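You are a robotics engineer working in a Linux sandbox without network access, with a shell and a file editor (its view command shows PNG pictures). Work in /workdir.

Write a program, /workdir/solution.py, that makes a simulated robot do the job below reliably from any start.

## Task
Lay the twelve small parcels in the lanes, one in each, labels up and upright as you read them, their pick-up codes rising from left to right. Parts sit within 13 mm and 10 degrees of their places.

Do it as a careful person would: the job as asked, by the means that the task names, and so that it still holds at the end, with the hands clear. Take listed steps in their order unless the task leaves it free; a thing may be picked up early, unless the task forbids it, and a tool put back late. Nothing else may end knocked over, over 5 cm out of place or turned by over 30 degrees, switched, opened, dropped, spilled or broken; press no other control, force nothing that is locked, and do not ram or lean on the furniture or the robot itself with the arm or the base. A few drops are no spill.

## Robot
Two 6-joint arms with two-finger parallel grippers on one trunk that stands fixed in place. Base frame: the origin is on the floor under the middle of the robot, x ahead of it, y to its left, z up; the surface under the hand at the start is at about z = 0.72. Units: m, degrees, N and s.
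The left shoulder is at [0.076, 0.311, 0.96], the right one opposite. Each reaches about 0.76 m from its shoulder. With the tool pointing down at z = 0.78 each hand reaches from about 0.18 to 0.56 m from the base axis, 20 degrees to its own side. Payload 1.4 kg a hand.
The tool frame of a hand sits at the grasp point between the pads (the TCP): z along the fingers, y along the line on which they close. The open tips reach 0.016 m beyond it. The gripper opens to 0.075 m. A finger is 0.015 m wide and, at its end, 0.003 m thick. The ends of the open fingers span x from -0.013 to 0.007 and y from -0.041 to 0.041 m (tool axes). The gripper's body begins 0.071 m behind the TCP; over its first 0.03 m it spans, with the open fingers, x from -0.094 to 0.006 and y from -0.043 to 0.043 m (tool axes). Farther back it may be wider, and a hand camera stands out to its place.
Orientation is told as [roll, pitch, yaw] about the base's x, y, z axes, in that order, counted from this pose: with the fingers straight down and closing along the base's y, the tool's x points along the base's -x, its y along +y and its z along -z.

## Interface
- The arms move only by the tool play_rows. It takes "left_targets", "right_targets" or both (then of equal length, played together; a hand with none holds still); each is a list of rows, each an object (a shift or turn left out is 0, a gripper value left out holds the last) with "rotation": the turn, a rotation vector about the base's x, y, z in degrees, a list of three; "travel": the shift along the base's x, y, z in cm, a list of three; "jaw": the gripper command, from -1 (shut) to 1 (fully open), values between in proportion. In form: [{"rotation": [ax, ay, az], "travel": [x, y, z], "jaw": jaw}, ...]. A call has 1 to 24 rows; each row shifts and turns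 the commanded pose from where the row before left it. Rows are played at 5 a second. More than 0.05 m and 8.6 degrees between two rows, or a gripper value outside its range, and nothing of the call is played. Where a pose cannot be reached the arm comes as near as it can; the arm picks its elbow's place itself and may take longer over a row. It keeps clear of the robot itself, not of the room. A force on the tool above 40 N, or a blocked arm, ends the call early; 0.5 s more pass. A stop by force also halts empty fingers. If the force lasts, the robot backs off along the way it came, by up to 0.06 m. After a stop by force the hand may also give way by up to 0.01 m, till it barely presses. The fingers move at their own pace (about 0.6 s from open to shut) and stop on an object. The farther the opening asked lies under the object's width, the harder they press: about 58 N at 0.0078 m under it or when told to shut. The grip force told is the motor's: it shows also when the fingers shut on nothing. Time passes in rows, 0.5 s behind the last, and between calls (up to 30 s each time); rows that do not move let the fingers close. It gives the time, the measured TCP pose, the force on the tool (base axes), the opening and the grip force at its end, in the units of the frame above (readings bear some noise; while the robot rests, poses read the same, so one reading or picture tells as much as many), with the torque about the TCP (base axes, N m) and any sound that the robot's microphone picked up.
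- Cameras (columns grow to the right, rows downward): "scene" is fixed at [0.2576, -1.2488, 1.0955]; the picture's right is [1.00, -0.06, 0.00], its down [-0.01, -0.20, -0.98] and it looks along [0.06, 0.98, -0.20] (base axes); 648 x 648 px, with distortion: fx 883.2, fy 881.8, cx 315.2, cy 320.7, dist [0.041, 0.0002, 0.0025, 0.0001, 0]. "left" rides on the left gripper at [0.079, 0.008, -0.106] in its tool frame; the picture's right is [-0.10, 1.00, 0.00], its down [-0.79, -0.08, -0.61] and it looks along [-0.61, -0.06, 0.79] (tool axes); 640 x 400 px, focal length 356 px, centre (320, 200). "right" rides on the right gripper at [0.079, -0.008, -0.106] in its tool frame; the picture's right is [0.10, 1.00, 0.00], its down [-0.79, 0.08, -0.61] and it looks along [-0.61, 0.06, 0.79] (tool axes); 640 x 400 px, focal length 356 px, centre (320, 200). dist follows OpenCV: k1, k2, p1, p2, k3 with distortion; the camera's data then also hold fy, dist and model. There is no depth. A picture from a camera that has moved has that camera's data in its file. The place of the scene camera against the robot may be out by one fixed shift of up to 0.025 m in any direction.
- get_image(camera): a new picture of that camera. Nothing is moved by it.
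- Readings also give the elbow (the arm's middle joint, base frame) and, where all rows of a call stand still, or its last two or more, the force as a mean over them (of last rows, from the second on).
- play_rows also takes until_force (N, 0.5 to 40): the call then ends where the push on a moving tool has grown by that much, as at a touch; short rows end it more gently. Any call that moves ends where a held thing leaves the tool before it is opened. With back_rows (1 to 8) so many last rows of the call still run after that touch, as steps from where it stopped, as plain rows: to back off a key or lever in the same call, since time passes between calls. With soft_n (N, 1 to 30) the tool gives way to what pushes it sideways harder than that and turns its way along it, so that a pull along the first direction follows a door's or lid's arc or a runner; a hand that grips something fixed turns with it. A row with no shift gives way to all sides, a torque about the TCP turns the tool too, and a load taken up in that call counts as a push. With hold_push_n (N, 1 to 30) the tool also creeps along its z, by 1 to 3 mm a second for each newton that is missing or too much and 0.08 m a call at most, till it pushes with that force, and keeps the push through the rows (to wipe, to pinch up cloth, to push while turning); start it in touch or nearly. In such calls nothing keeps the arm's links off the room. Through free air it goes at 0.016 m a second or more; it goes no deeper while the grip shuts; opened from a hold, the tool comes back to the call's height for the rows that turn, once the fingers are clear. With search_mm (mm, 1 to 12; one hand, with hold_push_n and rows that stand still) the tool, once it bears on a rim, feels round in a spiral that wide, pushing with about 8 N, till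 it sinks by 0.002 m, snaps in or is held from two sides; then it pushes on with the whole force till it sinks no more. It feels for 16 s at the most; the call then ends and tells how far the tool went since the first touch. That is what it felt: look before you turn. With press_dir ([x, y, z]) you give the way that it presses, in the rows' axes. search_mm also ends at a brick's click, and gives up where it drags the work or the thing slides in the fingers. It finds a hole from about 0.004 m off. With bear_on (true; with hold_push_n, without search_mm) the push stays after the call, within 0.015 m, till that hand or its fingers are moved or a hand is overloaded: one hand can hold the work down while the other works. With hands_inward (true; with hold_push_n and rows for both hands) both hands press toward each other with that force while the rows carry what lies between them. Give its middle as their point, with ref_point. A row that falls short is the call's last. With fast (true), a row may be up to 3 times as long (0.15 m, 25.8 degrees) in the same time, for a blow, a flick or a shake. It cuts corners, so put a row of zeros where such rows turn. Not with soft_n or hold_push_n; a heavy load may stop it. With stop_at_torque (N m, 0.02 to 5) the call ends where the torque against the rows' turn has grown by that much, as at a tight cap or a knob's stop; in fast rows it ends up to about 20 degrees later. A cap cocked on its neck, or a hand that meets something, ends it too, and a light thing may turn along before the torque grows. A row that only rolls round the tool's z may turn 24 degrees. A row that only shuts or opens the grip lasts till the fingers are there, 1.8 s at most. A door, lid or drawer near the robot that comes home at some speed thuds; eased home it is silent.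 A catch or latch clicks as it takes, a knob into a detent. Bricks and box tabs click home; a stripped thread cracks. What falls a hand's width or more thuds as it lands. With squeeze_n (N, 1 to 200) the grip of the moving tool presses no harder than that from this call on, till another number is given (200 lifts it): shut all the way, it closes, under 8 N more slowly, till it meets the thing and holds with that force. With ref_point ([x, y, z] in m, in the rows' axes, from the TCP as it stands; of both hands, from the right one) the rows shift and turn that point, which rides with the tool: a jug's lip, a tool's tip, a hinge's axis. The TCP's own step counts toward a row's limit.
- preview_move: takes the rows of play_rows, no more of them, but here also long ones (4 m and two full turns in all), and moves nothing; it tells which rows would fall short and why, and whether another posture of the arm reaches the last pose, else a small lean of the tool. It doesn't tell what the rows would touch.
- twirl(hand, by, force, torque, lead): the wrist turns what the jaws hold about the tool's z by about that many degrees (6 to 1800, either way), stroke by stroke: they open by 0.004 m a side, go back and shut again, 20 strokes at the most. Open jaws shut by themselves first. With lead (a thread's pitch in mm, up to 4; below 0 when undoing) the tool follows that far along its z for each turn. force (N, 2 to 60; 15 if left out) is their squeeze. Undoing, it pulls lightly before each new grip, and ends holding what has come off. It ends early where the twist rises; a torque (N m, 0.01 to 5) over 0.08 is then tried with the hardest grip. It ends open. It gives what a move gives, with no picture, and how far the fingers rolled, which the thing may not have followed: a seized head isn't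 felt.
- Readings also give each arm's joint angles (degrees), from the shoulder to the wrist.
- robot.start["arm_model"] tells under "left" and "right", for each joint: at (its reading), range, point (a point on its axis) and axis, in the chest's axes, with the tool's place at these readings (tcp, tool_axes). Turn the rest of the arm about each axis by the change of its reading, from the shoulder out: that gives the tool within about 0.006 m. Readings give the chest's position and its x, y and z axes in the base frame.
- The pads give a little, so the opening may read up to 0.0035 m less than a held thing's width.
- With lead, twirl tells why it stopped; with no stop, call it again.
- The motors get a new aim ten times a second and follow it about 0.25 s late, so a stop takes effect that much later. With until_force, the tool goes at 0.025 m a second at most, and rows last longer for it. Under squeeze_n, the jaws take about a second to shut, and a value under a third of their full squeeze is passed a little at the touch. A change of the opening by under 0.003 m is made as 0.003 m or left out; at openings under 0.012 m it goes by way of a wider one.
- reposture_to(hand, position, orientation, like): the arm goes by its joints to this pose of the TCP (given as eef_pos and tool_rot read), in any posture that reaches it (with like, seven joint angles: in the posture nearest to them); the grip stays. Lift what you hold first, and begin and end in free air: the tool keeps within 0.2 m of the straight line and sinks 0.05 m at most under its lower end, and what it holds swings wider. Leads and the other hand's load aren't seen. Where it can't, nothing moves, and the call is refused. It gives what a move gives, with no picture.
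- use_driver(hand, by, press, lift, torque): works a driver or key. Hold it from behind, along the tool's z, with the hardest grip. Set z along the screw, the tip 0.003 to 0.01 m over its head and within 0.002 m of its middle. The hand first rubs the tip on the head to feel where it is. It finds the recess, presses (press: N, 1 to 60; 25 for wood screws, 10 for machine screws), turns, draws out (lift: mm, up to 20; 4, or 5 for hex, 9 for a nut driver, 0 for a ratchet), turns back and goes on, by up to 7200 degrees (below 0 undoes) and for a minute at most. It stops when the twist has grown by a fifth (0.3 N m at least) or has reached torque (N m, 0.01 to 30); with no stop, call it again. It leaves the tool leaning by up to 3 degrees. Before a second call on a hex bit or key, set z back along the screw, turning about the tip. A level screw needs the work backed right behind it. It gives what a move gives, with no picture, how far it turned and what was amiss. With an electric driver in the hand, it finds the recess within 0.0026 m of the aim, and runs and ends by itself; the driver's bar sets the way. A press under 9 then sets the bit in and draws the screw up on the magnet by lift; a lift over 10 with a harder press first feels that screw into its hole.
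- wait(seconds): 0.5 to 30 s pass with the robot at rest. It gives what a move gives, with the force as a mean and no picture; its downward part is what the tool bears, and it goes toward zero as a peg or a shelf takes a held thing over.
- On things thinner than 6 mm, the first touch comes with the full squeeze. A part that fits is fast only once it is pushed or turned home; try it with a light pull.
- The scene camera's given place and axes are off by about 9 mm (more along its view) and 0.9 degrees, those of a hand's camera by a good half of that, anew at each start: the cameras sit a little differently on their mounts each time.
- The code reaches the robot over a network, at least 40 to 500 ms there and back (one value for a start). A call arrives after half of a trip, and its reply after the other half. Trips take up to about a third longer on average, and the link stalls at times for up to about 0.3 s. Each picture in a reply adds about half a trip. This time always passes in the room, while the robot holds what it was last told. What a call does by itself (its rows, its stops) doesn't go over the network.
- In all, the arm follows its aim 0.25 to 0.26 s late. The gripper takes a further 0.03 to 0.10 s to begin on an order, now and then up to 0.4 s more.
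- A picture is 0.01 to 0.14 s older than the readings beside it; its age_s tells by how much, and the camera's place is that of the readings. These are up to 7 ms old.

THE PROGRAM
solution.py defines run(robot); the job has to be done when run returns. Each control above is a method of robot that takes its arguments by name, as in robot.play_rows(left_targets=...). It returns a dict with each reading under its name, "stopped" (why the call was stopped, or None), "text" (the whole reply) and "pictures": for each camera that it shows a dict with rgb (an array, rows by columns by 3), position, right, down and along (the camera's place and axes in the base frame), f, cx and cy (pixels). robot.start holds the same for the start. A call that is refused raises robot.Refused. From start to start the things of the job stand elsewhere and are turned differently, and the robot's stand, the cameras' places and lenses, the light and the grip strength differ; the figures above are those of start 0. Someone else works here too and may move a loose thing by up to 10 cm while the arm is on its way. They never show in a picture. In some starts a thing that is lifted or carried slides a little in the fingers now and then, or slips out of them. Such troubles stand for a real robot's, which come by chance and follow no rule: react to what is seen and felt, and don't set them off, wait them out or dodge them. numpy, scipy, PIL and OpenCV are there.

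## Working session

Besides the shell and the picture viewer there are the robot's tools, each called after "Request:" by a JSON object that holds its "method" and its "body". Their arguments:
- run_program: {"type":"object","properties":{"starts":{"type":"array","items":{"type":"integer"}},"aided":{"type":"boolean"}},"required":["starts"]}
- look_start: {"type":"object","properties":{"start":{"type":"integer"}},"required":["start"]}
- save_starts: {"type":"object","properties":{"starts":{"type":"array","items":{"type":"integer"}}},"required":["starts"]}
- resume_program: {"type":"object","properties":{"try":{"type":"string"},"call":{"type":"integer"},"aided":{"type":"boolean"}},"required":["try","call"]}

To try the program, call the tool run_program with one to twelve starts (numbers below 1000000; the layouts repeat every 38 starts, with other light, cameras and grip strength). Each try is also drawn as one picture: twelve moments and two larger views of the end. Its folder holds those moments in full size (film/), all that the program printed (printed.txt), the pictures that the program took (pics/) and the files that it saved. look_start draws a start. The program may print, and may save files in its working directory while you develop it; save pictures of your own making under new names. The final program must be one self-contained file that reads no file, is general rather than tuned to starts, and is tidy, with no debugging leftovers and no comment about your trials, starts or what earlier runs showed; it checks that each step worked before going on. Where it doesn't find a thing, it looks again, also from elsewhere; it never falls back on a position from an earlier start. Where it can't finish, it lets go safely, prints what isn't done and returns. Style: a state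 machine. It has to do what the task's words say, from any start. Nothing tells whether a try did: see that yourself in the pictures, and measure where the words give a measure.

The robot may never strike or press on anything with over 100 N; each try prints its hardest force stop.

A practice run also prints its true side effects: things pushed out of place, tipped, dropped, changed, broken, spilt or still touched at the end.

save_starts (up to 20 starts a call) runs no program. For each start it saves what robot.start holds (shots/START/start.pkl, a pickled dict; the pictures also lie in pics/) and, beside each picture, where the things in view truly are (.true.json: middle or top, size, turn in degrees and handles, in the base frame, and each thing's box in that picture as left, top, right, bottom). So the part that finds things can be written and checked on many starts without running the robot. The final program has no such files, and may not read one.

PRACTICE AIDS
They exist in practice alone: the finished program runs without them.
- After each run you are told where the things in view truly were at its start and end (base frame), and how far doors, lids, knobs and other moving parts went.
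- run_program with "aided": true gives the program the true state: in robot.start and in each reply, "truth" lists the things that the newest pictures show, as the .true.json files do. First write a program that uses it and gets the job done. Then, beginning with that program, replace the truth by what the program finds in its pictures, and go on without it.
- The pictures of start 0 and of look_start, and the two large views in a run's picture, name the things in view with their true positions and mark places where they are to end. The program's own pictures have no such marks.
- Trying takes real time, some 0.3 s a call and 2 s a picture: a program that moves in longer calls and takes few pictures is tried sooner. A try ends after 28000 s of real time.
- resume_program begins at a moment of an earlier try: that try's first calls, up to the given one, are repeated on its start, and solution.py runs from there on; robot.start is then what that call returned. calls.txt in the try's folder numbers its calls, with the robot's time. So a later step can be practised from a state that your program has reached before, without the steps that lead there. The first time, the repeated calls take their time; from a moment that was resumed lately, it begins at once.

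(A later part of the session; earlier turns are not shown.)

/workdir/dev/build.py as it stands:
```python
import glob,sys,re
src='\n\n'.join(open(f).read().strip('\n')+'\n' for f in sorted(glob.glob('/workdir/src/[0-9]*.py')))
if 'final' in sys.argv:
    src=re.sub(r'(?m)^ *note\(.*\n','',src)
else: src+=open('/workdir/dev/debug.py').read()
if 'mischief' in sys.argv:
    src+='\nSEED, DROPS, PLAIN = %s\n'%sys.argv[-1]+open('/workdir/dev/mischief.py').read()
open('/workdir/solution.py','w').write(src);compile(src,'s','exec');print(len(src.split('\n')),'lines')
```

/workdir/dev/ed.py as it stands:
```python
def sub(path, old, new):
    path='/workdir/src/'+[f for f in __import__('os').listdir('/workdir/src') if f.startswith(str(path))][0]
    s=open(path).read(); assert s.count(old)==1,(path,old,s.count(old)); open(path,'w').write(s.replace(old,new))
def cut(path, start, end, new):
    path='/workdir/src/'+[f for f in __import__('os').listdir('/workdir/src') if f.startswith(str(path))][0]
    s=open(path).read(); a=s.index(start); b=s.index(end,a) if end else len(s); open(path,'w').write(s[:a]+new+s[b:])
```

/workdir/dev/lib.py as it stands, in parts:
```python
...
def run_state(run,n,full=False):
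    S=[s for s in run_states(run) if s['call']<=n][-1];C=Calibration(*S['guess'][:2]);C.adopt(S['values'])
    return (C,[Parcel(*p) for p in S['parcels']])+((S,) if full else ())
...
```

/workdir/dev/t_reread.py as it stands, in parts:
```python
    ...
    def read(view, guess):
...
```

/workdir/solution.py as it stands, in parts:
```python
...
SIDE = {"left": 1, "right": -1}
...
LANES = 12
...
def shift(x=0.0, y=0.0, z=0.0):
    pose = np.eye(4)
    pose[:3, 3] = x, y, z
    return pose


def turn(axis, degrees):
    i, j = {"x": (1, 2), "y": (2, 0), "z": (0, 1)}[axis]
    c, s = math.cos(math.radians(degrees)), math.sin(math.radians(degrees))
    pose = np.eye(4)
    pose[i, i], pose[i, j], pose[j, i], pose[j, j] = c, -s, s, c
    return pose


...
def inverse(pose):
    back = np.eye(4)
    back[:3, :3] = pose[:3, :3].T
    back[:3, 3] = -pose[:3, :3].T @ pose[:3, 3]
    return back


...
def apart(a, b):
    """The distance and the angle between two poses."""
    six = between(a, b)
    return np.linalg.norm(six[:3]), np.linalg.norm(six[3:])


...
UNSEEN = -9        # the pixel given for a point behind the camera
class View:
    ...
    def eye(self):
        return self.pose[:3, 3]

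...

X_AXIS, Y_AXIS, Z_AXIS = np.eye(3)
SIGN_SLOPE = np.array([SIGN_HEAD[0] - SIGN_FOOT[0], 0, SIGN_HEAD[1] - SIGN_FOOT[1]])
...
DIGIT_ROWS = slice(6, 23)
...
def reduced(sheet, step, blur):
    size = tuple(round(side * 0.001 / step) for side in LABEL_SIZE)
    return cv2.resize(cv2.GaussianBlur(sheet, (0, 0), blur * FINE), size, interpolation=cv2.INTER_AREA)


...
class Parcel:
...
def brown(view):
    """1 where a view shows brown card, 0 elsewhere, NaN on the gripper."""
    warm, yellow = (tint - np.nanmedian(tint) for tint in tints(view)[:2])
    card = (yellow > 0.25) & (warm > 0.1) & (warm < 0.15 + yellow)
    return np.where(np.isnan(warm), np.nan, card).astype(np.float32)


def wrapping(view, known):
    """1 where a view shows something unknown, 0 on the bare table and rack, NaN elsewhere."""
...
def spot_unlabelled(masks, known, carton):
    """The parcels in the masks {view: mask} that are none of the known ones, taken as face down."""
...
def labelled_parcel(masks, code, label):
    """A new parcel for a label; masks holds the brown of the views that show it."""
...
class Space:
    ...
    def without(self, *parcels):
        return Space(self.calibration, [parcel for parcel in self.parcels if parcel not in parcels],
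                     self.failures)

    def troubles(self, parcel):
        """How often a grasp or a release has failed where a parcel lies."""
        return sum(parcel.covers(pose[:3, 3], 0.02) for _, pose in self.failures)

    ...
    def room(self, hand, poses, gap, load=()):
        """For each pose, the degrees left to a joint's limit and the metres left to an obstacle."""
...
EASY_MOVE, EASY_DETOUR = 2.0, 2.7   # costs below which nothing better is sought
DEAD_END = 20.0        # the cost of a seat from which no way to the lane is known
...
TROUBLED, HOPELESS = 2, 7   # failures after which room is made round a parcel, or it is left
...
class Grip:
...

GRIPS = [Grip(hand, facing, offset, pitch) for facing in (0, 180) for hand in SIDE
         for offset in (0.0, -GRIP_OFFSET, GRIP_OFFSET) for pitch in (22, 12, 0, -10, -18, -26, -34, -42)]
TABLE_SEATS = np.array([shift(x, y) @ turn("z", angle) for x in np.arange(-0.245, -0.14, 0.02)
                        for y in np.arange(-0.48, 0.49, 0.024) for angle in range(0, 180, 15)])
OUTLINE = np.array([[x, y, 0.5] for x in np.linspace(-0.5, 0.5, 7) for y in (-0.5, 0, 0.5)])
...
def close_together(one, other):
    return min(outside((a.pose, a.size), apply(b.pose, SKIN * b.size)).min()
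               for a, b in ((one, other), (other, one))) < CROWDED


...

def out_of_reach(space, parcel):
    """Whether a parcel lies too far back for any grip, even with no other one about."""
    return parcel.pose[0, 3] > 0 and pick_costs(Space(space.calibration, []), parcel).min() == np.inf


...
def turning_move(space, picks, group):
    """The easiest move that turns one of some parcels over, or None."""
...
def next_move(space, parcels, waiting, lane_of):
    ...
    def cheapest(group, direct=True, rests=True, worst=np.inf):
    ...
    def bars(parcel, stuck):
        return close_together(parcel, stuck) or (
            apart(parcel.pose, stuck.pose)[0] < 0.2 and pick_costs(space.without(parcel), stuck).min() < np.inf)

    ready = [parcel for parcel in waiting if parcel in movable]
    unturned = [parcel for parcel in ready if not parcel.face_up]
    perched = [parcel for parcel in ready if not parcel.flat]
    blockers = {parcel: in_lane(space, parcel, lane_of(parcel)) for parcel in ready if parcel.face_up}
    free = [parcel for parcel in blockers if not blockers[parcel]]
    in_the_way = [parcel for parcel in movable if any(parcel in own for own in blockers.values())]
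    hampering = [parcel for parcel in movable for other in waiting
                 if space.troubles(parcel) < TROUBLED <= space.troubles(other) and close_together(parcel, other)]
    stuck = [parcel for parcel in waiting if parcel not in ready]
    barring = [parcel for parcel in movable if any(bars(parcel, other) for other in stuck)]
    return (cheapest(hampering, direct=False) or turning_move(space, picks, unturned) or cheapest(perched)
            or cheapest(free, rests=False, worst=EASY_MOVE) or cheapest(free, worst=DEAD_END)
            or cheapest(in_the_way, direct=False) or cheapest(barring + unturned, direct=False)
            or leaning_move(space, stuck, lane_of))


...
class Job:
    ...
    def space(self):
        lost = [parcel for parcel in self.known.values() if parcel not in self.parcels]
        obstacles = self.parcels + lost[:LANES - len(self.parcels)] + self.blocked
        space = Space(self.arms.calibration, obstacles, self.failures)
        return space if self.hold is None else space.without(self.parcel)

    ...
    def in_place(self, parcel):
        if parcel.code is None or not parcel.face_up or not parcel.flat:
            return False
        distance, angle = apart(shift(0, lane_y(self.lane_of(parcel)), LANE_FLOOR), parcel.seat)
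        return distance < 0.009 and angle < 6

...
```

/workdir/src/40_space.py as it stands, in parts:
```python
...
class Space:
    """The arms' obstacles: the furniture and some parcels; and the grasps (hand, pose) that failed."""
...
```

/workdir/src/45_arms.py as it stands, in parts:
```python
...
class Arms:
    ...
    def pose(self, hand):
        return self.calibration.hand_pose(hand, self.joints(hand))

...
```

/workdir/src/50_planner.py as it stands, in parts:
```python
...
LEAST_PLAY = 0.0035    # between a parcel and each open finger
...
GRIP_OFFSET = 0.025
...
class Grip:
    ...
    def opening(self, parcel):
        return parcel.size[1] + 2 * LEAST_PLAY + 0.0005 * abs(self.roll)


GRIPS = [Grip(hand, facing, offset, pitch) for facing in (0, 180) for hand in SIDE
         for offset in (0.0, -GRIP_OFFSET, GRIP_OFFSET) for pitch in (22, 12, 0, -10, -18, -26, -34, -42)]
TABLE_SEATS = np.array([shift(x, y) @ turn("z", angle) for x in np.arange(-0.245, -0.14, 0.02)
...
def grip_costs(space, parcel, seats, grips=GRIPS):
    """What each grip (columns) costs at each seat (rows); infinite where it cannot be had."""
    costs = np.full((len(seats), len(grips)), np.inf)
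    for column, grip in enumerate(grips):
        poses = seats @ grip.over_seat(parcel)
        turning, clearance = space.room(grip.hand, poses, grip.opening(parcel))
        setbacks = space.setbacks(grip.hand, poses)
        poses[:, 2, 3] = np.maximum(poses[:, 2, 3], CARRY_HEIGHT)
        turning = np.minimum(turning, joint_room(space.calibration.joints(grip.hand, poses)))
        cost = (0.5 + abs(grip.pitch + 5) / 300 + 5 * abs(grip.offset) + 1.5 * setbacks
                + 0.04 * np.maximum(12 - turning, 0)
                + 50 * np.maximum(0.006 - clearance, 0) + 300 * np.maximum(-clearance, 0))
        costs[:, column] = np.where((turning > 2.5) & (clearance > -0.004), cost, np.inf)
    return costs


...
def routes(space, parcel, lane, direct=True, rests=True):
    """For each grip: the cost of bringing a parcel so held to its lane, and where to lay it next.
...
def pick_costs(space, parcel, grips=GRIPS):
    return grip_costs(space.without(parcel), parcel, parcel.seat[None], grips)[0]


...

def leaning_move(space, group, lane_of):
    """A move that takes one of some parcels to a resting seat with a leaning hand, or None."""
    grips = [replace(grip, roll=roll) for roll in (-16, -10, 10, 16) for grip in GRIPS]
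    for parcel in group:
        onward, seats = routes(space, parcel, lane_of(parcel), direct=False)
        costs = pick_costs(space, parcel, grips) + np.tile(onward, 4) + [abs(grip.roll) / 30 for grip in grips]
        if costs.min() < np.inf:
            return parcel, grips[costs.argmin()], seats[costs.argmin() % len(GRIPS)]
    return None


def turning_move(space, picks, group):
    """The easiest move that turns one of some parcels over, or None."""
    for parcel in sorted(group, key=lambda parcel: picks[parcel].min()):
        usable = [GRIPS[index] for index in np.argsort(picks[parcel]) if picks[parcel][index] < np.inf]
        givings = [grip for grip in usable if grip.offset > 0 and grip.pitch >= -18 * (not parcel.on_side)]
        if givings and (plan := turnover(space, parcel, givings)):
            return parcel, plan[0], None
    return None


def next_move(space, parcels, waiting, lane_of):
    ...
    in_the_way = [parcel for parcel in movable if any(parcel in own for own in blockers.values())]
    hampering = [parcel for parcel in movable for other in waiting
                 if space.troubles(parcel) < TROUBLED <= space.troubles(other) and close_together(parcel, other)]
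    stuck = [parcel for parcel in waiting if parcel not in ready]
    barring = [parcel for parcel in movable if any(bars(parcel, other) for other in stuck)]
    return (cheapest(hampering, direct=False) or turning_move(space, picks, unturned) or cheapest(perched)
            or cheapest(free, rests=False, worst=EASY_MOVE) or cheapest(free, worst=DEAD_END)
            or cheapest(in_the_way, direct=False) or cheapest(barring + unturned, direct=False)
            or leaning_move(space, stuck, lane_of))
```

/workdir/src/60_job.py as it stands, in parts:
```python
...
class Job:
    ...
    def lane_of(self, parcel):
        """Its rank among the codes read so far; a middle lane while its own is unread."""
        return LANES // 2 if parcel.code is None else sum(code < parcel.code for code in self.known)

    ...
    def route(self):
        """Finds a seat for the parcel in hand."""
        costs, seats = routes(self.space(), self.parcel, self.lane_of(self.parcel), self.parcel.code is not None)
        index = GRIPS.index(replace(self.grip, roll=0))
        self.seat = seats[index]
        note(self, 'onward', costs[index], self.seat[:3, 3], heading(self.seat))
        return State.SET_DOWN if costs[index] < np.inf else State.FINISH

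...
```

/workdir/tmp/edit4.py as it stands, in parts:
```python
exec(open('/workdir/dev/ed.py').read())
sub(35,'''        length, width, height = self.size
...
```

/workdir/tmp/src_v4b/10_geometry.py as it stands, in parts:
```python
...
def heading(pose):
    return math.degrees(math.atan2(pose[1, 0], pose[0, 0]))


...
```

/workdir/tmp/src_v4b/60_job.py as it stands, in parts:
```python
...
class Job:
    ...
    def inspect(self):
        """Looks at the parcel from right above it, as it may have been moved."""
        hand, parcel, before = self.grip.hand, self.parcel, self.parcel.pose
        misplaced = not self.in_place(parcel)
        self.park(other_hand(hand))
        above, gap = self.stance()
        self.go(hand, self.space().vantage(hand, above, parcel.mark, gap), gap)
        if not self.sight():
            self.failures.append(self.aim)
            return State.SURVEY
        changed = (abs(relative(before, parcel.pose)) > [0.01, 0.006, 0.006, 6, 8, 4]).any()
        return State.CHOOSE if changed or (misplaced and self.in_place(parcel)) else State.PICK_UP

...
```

```bash
cd /workdir && export OMP_NUM_THREADS=1 OPENBLAS_NUM_THREADS=1 && cat > tmp/e.py <<'E'
exec(open('/workdir/dev/ed.py').read())
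cut(50,'def leaning_move','def turning_move','''def awkward_move(space, group, lane_of):
    """A move to a resting seat with a leaning hand or a grip near the parcel's end, or None."""
    grips = [replace(grip, offset=grip.offset * outward, roll=roll)
             for outward in (1.0, 1.6) for roll in (-16, -10, 0, 10, 16) for grip in GRIPS]
    ordinary = [GRIPS.index(grip.ordinary()) for grip in grips]
    for parcel in group:
        onward, seats = routes(space, parcel, lane_of(parcel), direct=False)
        costs = pick_costs(space, parcel, grips) + onward[ordinary]
        if costs.min() < np.inf:
            return parcel, grips[costs.argmin()], seats[ordinary[costs.argmin()]]
    return None


''')
sub(50,'or leaning_move(space','or awkward_move(space')
sub(50,'''        return parcel.size[1] + 2 * LEAST_PLAY + 0.0005 * abs(self.roll)
''','''        return parcel.size[1] + 2 * LEAST_PLAY + 0.0005 * abs(self.roll)

    def ordinary(self):
        return replace(self, offset=min(max(self.offset, -GRIP_OFFSET), GRIP_OFFSET), roll=0)
''')
sub(50,'''        cost = (0.5 + abs(grip.pitch + 5) / 300 + 5 * abs(grip.offset) + 1.5 * setbacks
                + 0.04 * np.maximum(12 - turning, 0)
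''','''        cost = (0.5 + abs(grip.pitch + 5) / 300 + abs(grip.roll) / 30 + 5 * abs(grip.offset)
                + 1.5 * setbacks + 0.04 * np.maximum(12 - turning, 0)
''')
sub(60,'GRIPS.index(replace(self.grip, roll=0))','GRIPS.index(self.grip.ordinary())')
E
python tmp/e.py; cat dev/ed.py; grep -n "def awkward_move" -A16 src/50_planner.py; cat > tmp/t.py <<'E'
exec(open('/workdir/dev/lib.py').read())
C,P=run_state('017_start48',291);sp=Space(C,P)
st=[p for p in P if p.pose[0,3]<-.26];print([(p.pose[:3,3],heading(p.pose)) for p in st])
t=time.time();m=awkward_move(sp,st,lambda p:6);print(time.time()-t,m and (m[1],m[2][:3,3],heading(m[2])))
E
python tmp/t.py; grep -n "STOP\|RECOVER" runs/017_start48/notes.txt | head; sed -n 236,246p runs/017_start48/calls.txt | cut -c1-150
```

```text
def sub(path, old, new):
    path='/workdir/src/'+[f for f in __import__('os').listdir('/workdir/src') if f.startswith(str(path))][0]
    s=open(path).read(); assert s.count(old)==1,(path,old,s.count(old)); open(path,'w').write(s.replace(old,new))
def cut(path, start, end, new):
    path='/workdir/src/'+[f for f in __import__('os').listdir('/workdir/src') if f.startswith(str(path))][0]
    s=open(path).read(); a=s.index(start); b=s.index(end,a) if end else len(s); open(path,'w').write(s[:a]+new+s[b:])
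183:def awkward_move(space, group, lane_of):
184-    """A move to a resting seat with a leaning hand or a grip near the parcel's end, or None."""
185-    grips = [replace(grip, offset=grip.offset * outward, roll=roll)
186-             for outward in (1.0, 1.6) for roll in (-16, -10, 0, 10, 16) for grip in GRIPS]
187-    ordinary = [GRIPS.index(grip.ordinary()) for grip in grips]
188-    for parcel in group:
189-        onward, seats = routes(space, parcel, lane_of(parcel), direct=False)
190-        costs = pick_costs(space, parcel, grips) + onward[ordinary]
191-        if costs.min() < np.inf:
192-            return parcel, grips[costs.argmin()], seats[ordinary[costs.argmin()]]
193-    return None
194-
195-
196-def turning_move(space, picks, group):
197-    """The easiest move that turns one of some parcels over, or None."""
198-    for parcel in sorted(group, key=lambda parcel: picks[parcel].min()):
199-        usable = [GRIPS[index] for index in np.argsort(picks[parcel]) if picks[parcel][index] < np.inf]
[(array([-0.27, -0.09,  0.02]), 64.07044214394698)]
1.809964656829834 (Grip(hand='right', facing=0, offset=0.04000000000000001, pitch=12, roll=10), array([-0.21, -0.12,  0.  ]), -60.00000000000002)
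147: 125  543  285.8 STOP stopped in row 9 (left hand): the held thing left the tool; the commanded pose is now the measured one
148: 125  543  285.8 RECOVER
263: 240  860  501.3 STOP stopped in row 4 (left hand): the held thing left the tool; the commanded pose is now the measured one
264: 240  860  501.3 RECOVER
348: 310 1084  652.5 STOP stopped in row 18 (left hand): the held thing left the tool; the commanded pose is now the measured one
349: 310 1084  652.5 RECOVER
470: 410 1374  867.2 STOP stopped in row 5 (right hand): the held thing left the tool; the commanded pose is now the measured one
471: 410 1374  867.2 RECOVER
592: 513 1645 1086.6 STOP stopped in row 5 (right hand): the held thing left the tool; the commanded pose is now the measured one
593: 513 1645 1086.6 RECOVER
236 491.7 s play_rows
237 494.3 s play_rows
238 496.2 s play_rows
239 498.4 s play_rows
240 501.3 s play_rows
241 506.1 s play_rows
242 507.6 s play_rows
243 511.5 s play_rows
244 511.8 s get_image
245 512.2 s get_image
246 514.6 s play_rows
```

```bash
cd /workdir && python dev/build.py
```

```text
2112 lines
```

Request:
{"method": "resume_program", "body": {"try": "017_start48", "call": 241}}

```text
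start 48: the program ran to its end; ended at 1609 s after 570 calls; force stops 0; side effects: none; picture: runs/018_start48/film.png
truly, at the start (base frame, m): 
truly, at the end (base frame, m): small parcel middle [0.467, 0.494, 0.749], turned -89.0 degrees; small parcel middle [0.467, 0.423, 0.75], turned -90.0 degrees; small parcel middle [0.466, 0.351, 0.746], turned -90.0 degrees; small parcel middle [0.465, 0.279, 0.753], turned -89.0 degrees; small parcel middle [0.467, 0.207, 0.747], turned -90.0 degrees; small parcel middle [0.466, 0.135, 0.75], turned -91.0 degrees; small parcel middle [0.465, 0.06, 0.747], turned -90.0 degrees; small parcel middle [0.464, -0.009, 0.753], turned -90.0 degrees; small parcel middle [0.465, -0.081, 0.751], turned -91.0 degrees; small parcel middle [0.466, -0.155, 0.746], turned -90.0 degrees; small parcel middle [0.466, -0.225, 0.749], turned -91.0 degrees; small parcel middle [0.466, -0.299, 0.751], turned -89.0 degrees
PICK_UP ended early: stopped in row 5 (right hand): the held thing left the tool; the commanded pose is now the measured one
PICK_UP ended early: stopped in row 6 (left hand): the held thing left the tool; the commanded pose is now the measured one
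PICK_UP ended early: stopped in row 5 (right hand): the held thing left the tool; the commanded pose is now the measured one
All parcels lie in their lanes.
```

```bash
cd /workdir; grep -n "move None" -A22 runs/018_start48/notes.txt | cut -c1-220 | head -120
```

```text
55:  52  600  600.8 move None [-0.268 -0.095  0.016] 64 Grip(hand='right', facing=0, offset=0.04000000000000001, pitch=12, roll=10) (array([-0.205, -0.12 ,  0.   ]), -60)
56-  52  600  600.8 INSPECT
57-  54  607  615.3   sway [-0.4  0.5  0.1] 72.4951
58-  54  607  615.3 box [66.7  0. ] [ 0.   0.3 -0.  -0.   0.  -0.8]
59-  56  610  619.1   sway [0.2 0.5 0.3] 96.744
60-  56  610  619.1 box [98.1 64.7] [-3.4  0.1 -0.   0.   0.  -0.4]
61-  56  610  619.1 PICK_UP
62-  57  612  623.0   settle [-0.9  1.7  6.7 -0.5 -0.6  0.3] 74.1789 [0.7, 0.1, 0.0]
63-  58  613  624.5   settle [-0.1  0.2 -1.1 -0.1  0.4 -0.1] 73.2997 [-1.3, -0.8, 0.0]
64-  59  615  627.2   settle [ 0.7  0.3  0.6  0.3 -0.  -0.1] 74.8562 [-0.1, -0.1, 1.0]
65-  60  616  628.7 shut [ 0.5  0.3 -1.1  0.4 -0.1 -0. ] 0.0541 23.5
66-   ! 61 stopped in row 5 (right hand): the held thing left the tool; the commanded pose is now the measured one ['stopped in row 5 (right hand): the held thing left the tool; the commanded pose is now the measured one
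67-  61  617  631.0 STOP stopped in row 5 (right hand): the held thing left the tool; the commanded pose is now the measured one
68-  61  617  631.0 RECOVER
69-  62  619  635.5 SURVEY
70-  65  624  641.1   sway [-0.  -0.4  0.3] 87.0915
71-  66  624  641.1   sway [ 0.1  0.3 -0.1] 63.3811
72-  68  626  644.1   sway [-0.2  0.4  0.3] 87.9129
73-  69  627  644.1   sway [0.2 1.2 0.6] 52.6345
74-  71  629  646.5   sway [-0.1  0.5 -0. ] 52.1644
75-  73  631  649.4   sway [-0.  -0.2  0.3] 80.9723
76-  74  632  649.4   sway [0.4 0.1 0.2] 58.8953
77-  76  635  653.3   sway [-0.5  0.9 -0. ] 85.3691
--
138: 127  752  755.2 move None [-0.272 -0.078  0.016] 40 Grip(hand='left', facing=0, offset=0.04000000000000001, pitch=22, roll=0) (array([-0.225, -0.048,  0.   ]), -90)
139- 127  752  755.2 INSPECT
140- 130  759  767.7   sway [-0.4  0.1  0.1] 126.5656
141- 130  759  767.7 box [69.7 77.3] [ 1.8 -1.1  0.   0.  -0.   0.6]
142- 130  759  767.7 PICK_UP
143- 131  760  769.6   settle [-1.   1.2 -0.5  0.2  0.1  0.3] 126.517 [-0.6, -0.1, 0.4]
144- 132  761  772.2   settle [-0.  -0.2 -0.  -0.2 -0.   0. ] 127.2958 [-1.3, 0.8, 0.0]
145- 133  763  773.7 shut [ 0.1  0.3 -0.5 -0.1  0.2  0.1] 0.051 24.4
146- 134  764  775.9 SET_DOWN
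147- 136  770  783.4   settle [-7.8  0.4  7.5  0.8  1.8 -0.2] 79.7796 [-0.3, -0.1, 1.6]
148- 137  772  785.0   settle [-0.7  0.7 -0.   0.1  0.2 -0.4] 80.112 [0.9, -0.4, 2.5]
149- 138  773  786.8   settle [-0.9  0.6  1.9  0.  -0.  -0.1] 80.1673 [-0.5, -0.5, 4.0]
150- 138  773  786.8 down [ 0.6  0.1  2.1 -0.  -0.  -0.1] [-0.5, -0.5, 4.0]
151- 139  774  788.0 CHECK
152- 141  776  790.1   sway [ 0.4  0.2 -0.2] 83.6911
153- 141  776  790.1 box [95.5 75. ] [-1.1 -2.   0.   0.  -0.   1.6]
154- 141  776  790.1 CHOOSE
155: 141  778  790.1 move None [-0.223 -0.047  0.016] -92 Grip(hand='left', facing=0, offset=0.025, pitch=0, roll=0) False
156- 141  778  790.1 INSPECT
157- 143  781  795.0   sway [-0.3 -0.2  0.1] 110.0462
158- 143  781  795.0 box [96.8 75.5] [-2.2  0.3  0.  -0.  -0.   0.9]
159- 143  781  795.0 PICK_UP
160- 144  782  797.0   settle [ 0.7  0.1 -1.2 -0.1  0.   0.2] 110.4405 [0.6, -0.3, 0.7]
161- 145  783  799.6   settle [-0.1 -0.2  0.4 -0.1 -0.1 -0.1] 112.3897 [-0.2, 0.3, 0.1]
162- 146  784  801.6 shut [-1.  -0.4 -1.3 -0.2  0.  -0.2] 0.0513 23.2
163- 147  786  803.9 HAND_OVER
164- 151  799  816.5   sway [0.1 0.8 0.2] 145.4505
165- 151  799  816.5 read [(np.float64(0.91), (7, 0, 1, 2), array([ 30.6,  -1.6,   2.2,  -3.4,  -1.3, 179.7]))]
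166- 151  799  816.5 grasp [ 2.2 -1.6  0.3  1.5  0.6 -1.4] -0.0283
167- 152  801  819.1   settle [-1.5 -0.4 -0.2  0.1  0.5  0. ] 144.1334 [0.6, 0.1, 0.6]
168- 153  803  822.0   settle [ 0.7  0.9 -0.2  0.  -0.2  0.1] 140.0909 [1.5, 0.2, -1.5]
169- 154  805  824.0 taken [ 1.4 -0.5  0.  -0.1  0.1 -0.4] 0.0517 0.0507
170- 157  813  832.8 ROUTE
171- 157  813  832.8 onward 1.9425 [-0.225 -0.024  0.   ] -90.0
172- 157  813  832.8 SET_DOWN
173- 159  819  838.5   sway [-0.6  1.5  0.1] 105.1883
174- 161  822  840.3   sway [-0.1  1.3  0.1] 105.2496
175- 161  822  840.3 held [-1.2  0.2 -0.3 -1.5 -0.6 -0.5] 0.0517
176- 162  825  843.3   settle [ 1.4 -1.   1.6  0.   0.   0.1] 109.394 [0.9, -0.4, 0.4]
177- 163  827  845.2   settle [-0.6  0.7 -0.3  0.   0.   0.2] 110.7958 [0.4, 0.2, -0.4]
```

```bash
cd /workdir && cp -r src tmp/src_v5 && python dev/build.py final && awk 'length>108 {print FILENAME": "FNR": "length}' solution.py; python - <<'E'
import ast,re,collections
s=open('/workdir/solution.py').read();t=ast.parse(s)
names=collections.Counter(re.findall(r'[A-Za-z_][A-Za-z_0-9]*',s))
defs=[]
for n in ast.walk(t):
    if isinstance(n,(ast.FunctionDef,ast.ClassDef)): defs.append(n.name)
    if isinstance(n,ast.Name) and isinstance(n.ctx,ast.Store): defs.append(n.id)
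    if isinstance(n,ast.Attribute) and isinstance(n.ctx,ast.Store): defs.append(n.attr)
    if isinstance(n,(ast.Import,ast.ImportFrom)): defs+=[a.asname or a.name for a in n.names]
print([d for d in set(defs) if names[d]<2])
for f in ast.walk(t):
    if isinstance(f,ast.FunctionDef):
        st={n.id for n in ast.walk(f) if isinstance(n,ast.Name) and isinstance(n.ctx,ast.Store)}|{a.arg for a in f.args.args}
        ld={n.id for n in ast.walk(f) if isinstance(n,ast.Name) and isinstance(n.ctx,ast.Load)}
        if st-ld-{'_','self'}: print(f.name,st-ld-{'_','self'})
E
python dev/build.py
```

```text
2053 lines
solution.py: 1010: 109
solution.py: 1414: 109
solution.py: 1522: 112
solution.py: 1531: 113
solution.py: 1793: 110
solution.py: 1851: 109
solution.py: 1966: 113
['pick_up', 'inspect', 'choose', 'route', 'Z_AXIS', 'orient', 'recover', 'hand_over', 'check', 'lift_out', 'set_down']
2112 lines
```

```bash
cd /workdir && python dev/build.py final >/dev/null && awk 'length>104 {print FNR": "length": "$0}' solution.py
```

```text
221: 105:         return np.where(local[..., 2:] > 0.02, local[..., :2] / np.maximum(local[..., 2:], 0.02), UNSEEN)
569: 105:         ink[((codes == digit) & (places == place)).any(axis=1)] += reduced(sheet, 0.001, 0.8)[DIGIT_ROWS]
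1010: 109:         found[code] = known.get(code) or labelled_parcel({view: masks[view] for view in showing}, code, pose)
1017: 108:         parcels += spot_unlabelled({view: wrapping(view, parcels) for view in views}, parcels, carton=False)
1339: 106:          for offset in (0.0, -GRIP_OFFSET, GRIP_OFFSET) for pitch in (22, 12, 0, -10, -18, -26, -34, -42)]
1407: 106:         detour = 0.2 * sum(np.linalg.norm((seats - end)[:, :2, 3], axis=1) for end in (parcel.pose, goal))
1414: 109:             costs[better], nexts[better] = by_seat.min(axis=0)[better], seats[by_seat.argmin(axis=0)[better]]
1495: 107:         givings = [grip for grip in usable if grip.offset > 0 and grip.pitch >= -18 * (not parcel.on_side)]
1522: 112:             apart(parcel.pose, stuck.pose)[0] < 0.2 and pick_costs(space.without(parcel), stuck).min() < np.inf)
1531: 113:                  if space.troubles(parcel) < TROUBLED <= space.troubles(other) and close_together(parcel, other)]
1534: 106:     return (cheapest(hampering, direct=False) or turning_move(space, picks, unturned) or cheapest(perched)
1732: 105:             mask = brown(view) if parcel.carton else wrapping(view, self.space().without(parcel).parcels)
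1772: 106:             offered = Parcel(label @ inverse(like.label), like.size.copy(), like.carton, code, like.slant)
1793: 110:         turning, clearance = Space(self.arms.calibration, []).room(self.grip.hand, poses, self.parcel.size[1])
1798: 106:         return self.seat @ shift(z=self.parcel.size[2] / 2) @ turn("x", 0 if self.hold[2, 2] > 0 else 180)
1838: 105:             if len(self.parcels) < LANES or self.known.keys() - {parcel.code for parcel in self.parcels}:
1851: 109:             if len(self.parcels) == LANES or any(parcel.code and not parcel.flat for parcel in self.parcels):
1894: 105:         misplaced, confirmed = not self.in_place(parcel), self.surveyed and self.space().troubles(parcel)
1966: 113:         costs, seats = routes(self.space(), self.parcel, self.lane_of(self.parcel), self.parcel.code is not None)
2001: 107:             self.overshoot[parcel.code] = np.clip(self.overshoot.get(parcel.code, 0) + miss, -0.006, 0.006)
```

```bash
cd /workdir && cat > tmp/e.py <<'E'
exec(open('/workdir/dev/ed.py').read())
sub(20,'X_AXIS, Y_AXIS, Z_AXIS = np.eye(3)','X_AXIS, Y_AXIS = np.eye(3)[:2]')
sub(20,'''        return np.where(local[..., 2:] > 0.02, local[..., :2] / np.maximum(local[..., 2:], 0.02), UNSEEN)
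''','''        depth = local[..., 2:]
        return np.where(depth > 0.02, local[..., :2] / np.maximum(depth, 0.02), UNSEEN)
''')
sub(30,'''        ink[((codes == digit) & (places == place)).any(axis=1)] += reduced(sheet, 0.001, 0.8)[DIGIT_ROWS]
''','''        having = ((codes == digit) & (places == place)).any(axis=1)
        ink[having] += reduced(sheet, 0.001, 0.8)[DIGIT_ROWS]
''')
sub(35,'''        found[code] = known.get(code) or labelled_parcel({view: masks[view] for view in showing}, code, pose)
''','''        own_masks = {view: masks[view] for view in showing}
        found[code] = known.get(code) or labelled_parcel(own_masks, code, pose)
''')
sub(35,'''        parcels += spot_unlabelled({view: wrapping(view, parcels) for view in views}, parcels, carton=False)
''','''        masks = {view: wrapping(view, parcels) for view in views}
        parcels += spot_unlabelled(masks, parcels, carton=False)
''')
sub(50,'''GRIPS = [Grip(hand, facing, offset, pitch) for facing in (0, 180) for hand in SIDE
         for offset in (0.0, -GRIP_OFFSET, GRIP_OFFSET) for pitch in (22, 12, 0, -10, -18, -26, -34, -42)]
''','''GRIPS = [Grip(hand, facing, offset, pitch) for facing in (0, 180) for hand in SIDE
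         for offset in (0.0, -GRIP_OFFSET, GRIP_OFFSET)
         for pitch in (22, 12, 0, -10, -18, -26, -34, -42)]
''')
sub(50,'''        detour = 0.2 * sum(np.linalg.norm((seats - end)[:, :2, 3], axis=1) for end in (parcel.pose, goal))
''','''        detour = 0.2 * sum(np.linalg.norm((seats - end)[:, :2, 3], axis=1)
                           for end in (parcel.pose, goal))
''')
sub(50,'''            costs[better], nexts[better] = by_seat.min(axis=0)[better], seats[by_seat.argmin(axis=0)[better]]
''','''            costs[better] = by_seat.min(axis=0)[better]
            nexts[better] = seats[by_seat.argmin(axis=0)[better]]
''')
sub(50,'''        givings = [grip for grip in usable if grip.offset > 0 and grip.pitch >= -18 * (not parcel.on_side)]
''','''        steepest = 0 if parcel.on_side else -18
        givings = [grip for grip in usable if grip.offset > 0 and grip.pitch >= steepest]
''')
sub(50,'''        return close_together(parcel, stuck) or (
            apart(parcel.pose, stuck.pose)[0] < 0.2 and pick_costs(space.without(parcel), stuck).min() < np.inf)
''','''        return close_together(parcel, stuck) or (apart(parcel.pose, stuck.pose)[0] < 0.2
                                                 and can_grip(space.without(parcel), stuck))
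''')
sub(50,'''def out_of_reach(space, parcel):''','''def can_grip(space, parcel):
    return pick_costs(space, parcel).min() < np.inf


def out_of_reach(space, parcel):''')
sub(50,'and pick_costs(Space(space.calibration, []), parcel).min() == np.inf','and not can_grip(Space(space.calibration, []), parcel)')
sub(50,'''    hampering = [parcel for parcel in movable for other in waiting
                 if space.troubles(parcel) < TROUBLED <= space.troubles(other) and close_together(parcel, other)]
''','''    troubled = [parcel for parcel in waiting if space.troubles(parcel) >= TROUBLED]
    hampering = [parcel for parcel in movable if space.troubles(parcel) < TROUBLED
                 and any(close_together(parcel, other) for other in troubled)]
''')
sub(50,'''    return (cheapest(hampering, direct=False) or turning_move(space, picks, unturned) or cheapest(perched)
            or cheapest(free, rests=False, worst=EASY_MOVE) or cheapest(free, worst=DEAD_END)
            or cheapest(in_the_way, direct=False) or cheapest(barring + unturned, direct=False)
            or awkward_move(space, stuck, lane_of))
''','''    return (cheapest(hampering, direct=False)
            or turning_move(space, picks, unturned)
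            or cheapest(perched)
            or cheapest(free, rests=False, worst=EASY_MOVE)
            or cheapest(free, worst=DEAD_END)
            or cheapest(in_the_way, direct=False)
            or cheapest(barring + unturned, direct=False)
            or awkward_move(space, stuck, lane_of))
''')
sub(60,'''            mask = brown(view) if parcel.carton else wrapping(view, self.space().without(parcel).parcels)
''','''            others = self.space().without(parcel).parcels
            mask = brown(view) if parcel.carton else wrapping(view, others)
''')
sub(60,'''            offered = Parcel(label @ inverse(like.label), like.size.copy(), like.carton, code, like.slant)
''','''            offered = replace(like, pose=label @ inverse(like.label), size=like.size.copy(), code=code)
''')
sub(60,'''        turning, clearance = Space(self.arms.calibration, []).room(self.grip.hand, poses, self.parcel.size[1])
''','''        furniture = Space(self.arms.calibration, [])
        turning, clearance = furniture.room(self.grip.hand, poses, self.parcel.size[1])
''')
sub(60,'''        return self.seat @ shift(z=self.parcel.size[2] / 2) @ turn("x", 0 if self.hold[2, 2] > 0 else 180)
''','''        roll = 0 if self.hold[2, 2] > 0 else 180
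        return self.seat @ shift(z=self.parcel.size[2] / 2) @ turn("x", roll)
''')
sub(60,'''            if len(self.parcels) < LANES or self.known.keys() - {parcel.code for parcel in self.parcels}:
''','''            lost = self.known.keys() - {parcel.code for parcel in self.parcels}
            if len(self.parcels) < LANES or lost:
''')
sub(60,'''            if len(self.parcels) == LANES or any(parcel.code and not parcel.flat for parcel in self.parcels):
''','''            heaped = any(parcel.code and not parcel.flat for parcel in self.parcels)
            if len(self.parcels) == LANES or heaped:
''')
sub(60,'''        misplaced, confirmed = not self.in_place(parcel), self.surveyed and self.space().troubles(parcel)
''','''        misplaced = not self.in_place(parcel)
        confirmed = self.surveyed and self.space().troubles(parcel)
''')
sub(60,'''        costs, seats = routes(self.space(), self.parcel, self.lane_of(self.parcel), self.parcel.code is not None)
        index = GRIPS.index(self.grip.ordinary())
''','''        parcel, index = self.parcel, GRIPS.index(self.grip.ordinary())
        costs, seats = routes(self.space(), parcel, self.lane_of(parcel), parcel.code is not None)
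''')
sub(60,'''            self.overshoot[parcel.code] = np.clip(self.overshoot.get(parcel.code, 0) + miss, -0.006, 0.006)
''','''            overshoot = self.overshoot.get(parcel.code, 0) + miss
            self.overshoot[parcel.code] = np.clip(overshoot, -0.006, 0.006)
''')
E
python tmp/e.py && python dev/build.py final && awk 'length>104 {print FNR": "length": "$0}' solution.py; head -30 solution.py; ls src; python dev/build.py
```

```text
2077 lines
import collections
import contextlib
import enum
import functools
import itertools
import math
from dataclasses import dataclass, replace

import cv2
import numpy as np
from scipy.spatial.transform import Rotation

# ----------------------------------------------------------------------------
# Geometry. Poses are 4 x 4 matrices; lengths are in metres, angles in degrees.
#
# Table frame:  origin on the table top under the middle of the rack, x away
#               from the robot, y to the left, z up.
# Hand frame:   at the grasp point; z up the fingers, y the closing line, the
#               camera on the -x side.
# Parcel frame: at its middle; z out of the labelled face, x to the head of
#               the writing.
# ----------------------------------------------------------------------------

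SIDE = {"left": 1, "right": -1}
TABLE_HEIGHT = 0.72
TABLE_FRONT, TABLE_END, WALL = -0.2956, 0.549, 0.128

LANES = 12
LANE_PITCH = 0.072
LANE_FLOOR = 0.012
10_geometry.py
20_calibration.py
30_labels.py
35_parcels.py
40_space.py
45_arms.py
50_planner.py
60_job.py
2136 lines
```

```bash
cd /workdir && cat > src/00_head.py <<'E'
"""Lays twelve small parcels in the lanes of a rack, labels up, their codes rising from left to right.

The job is a state machine (class Job, at the end of the file):

    ORIENT     finds the rack
    SURVEY     calibrates the arms on the rack, finds the parcels and reads their codes
    CHOOSE     picks the next move; after a last survey with nothing to do it leads to FINISH
    LIFT_OUT   brings a parcel forward between both hands if no grip reaches it
    INSPECT    looks at the chosen parcel again, as it may have been moved
    PICK_UP    grips and lifts it
    HAND_OVER  turns it from hand to hand if its label is not up
    ROUTE      finds a place for a parcel that is already in hand
    SET_DOWN   lays it in its lane or on a resting place
    CHECK      sees where it has come to lie
    RECOVER    frees the hands after a slip, a miss or a touch
    FINISH     lets go, clears the hands away and tells what is left undone
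"""
E
python - <<'E'
s=open('/workdir/dev/build.py').read()
s=s.replace("if 'final' in sys.argv:","src=src.replace('\"\"\"\\n\\n\\nimport','\"\"\"\\n\\nimport')\nif 'final' in sys.argv:")
open('/workdir/dev/build.py','w').write(s)
E
python dev/build.py; head -22 solution.py
```

```text
2154 lines
"""Lays twelve small parcels in the lanes of a rack, labels up, their codes rising from left to right.

The job is a state machine (class Job, at the end of the file):

    ORIENT     finds the rack
    SURVEY     calibrates the arms on the rack, finds the parcels and reads their codes
    CHOOSE     picks the next move; after a last survey with nothing to do it leads to FINISH
    LIFT_OUT   brings a parcel forward between both hands if no grip reaches it
    INSPECT    looks at the chosen parcel again, as it may have been moved
    PICK_UP    grips and lifts it
    HAND_OVER  turns it from hand to hand if its label is not up
    ROUTE      finds a place for a parcel that is already in hand
    SET_DOWN   lays it in its lane or on a resting place
    CHECK      sees where it has come to lie
    RECOVER    frees the hands after a slip, a miss or a touch
    FINISH     lets go, clears the hands away and tells what is left undone
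"""

import collections
import contextlib
import enum
import functools
```

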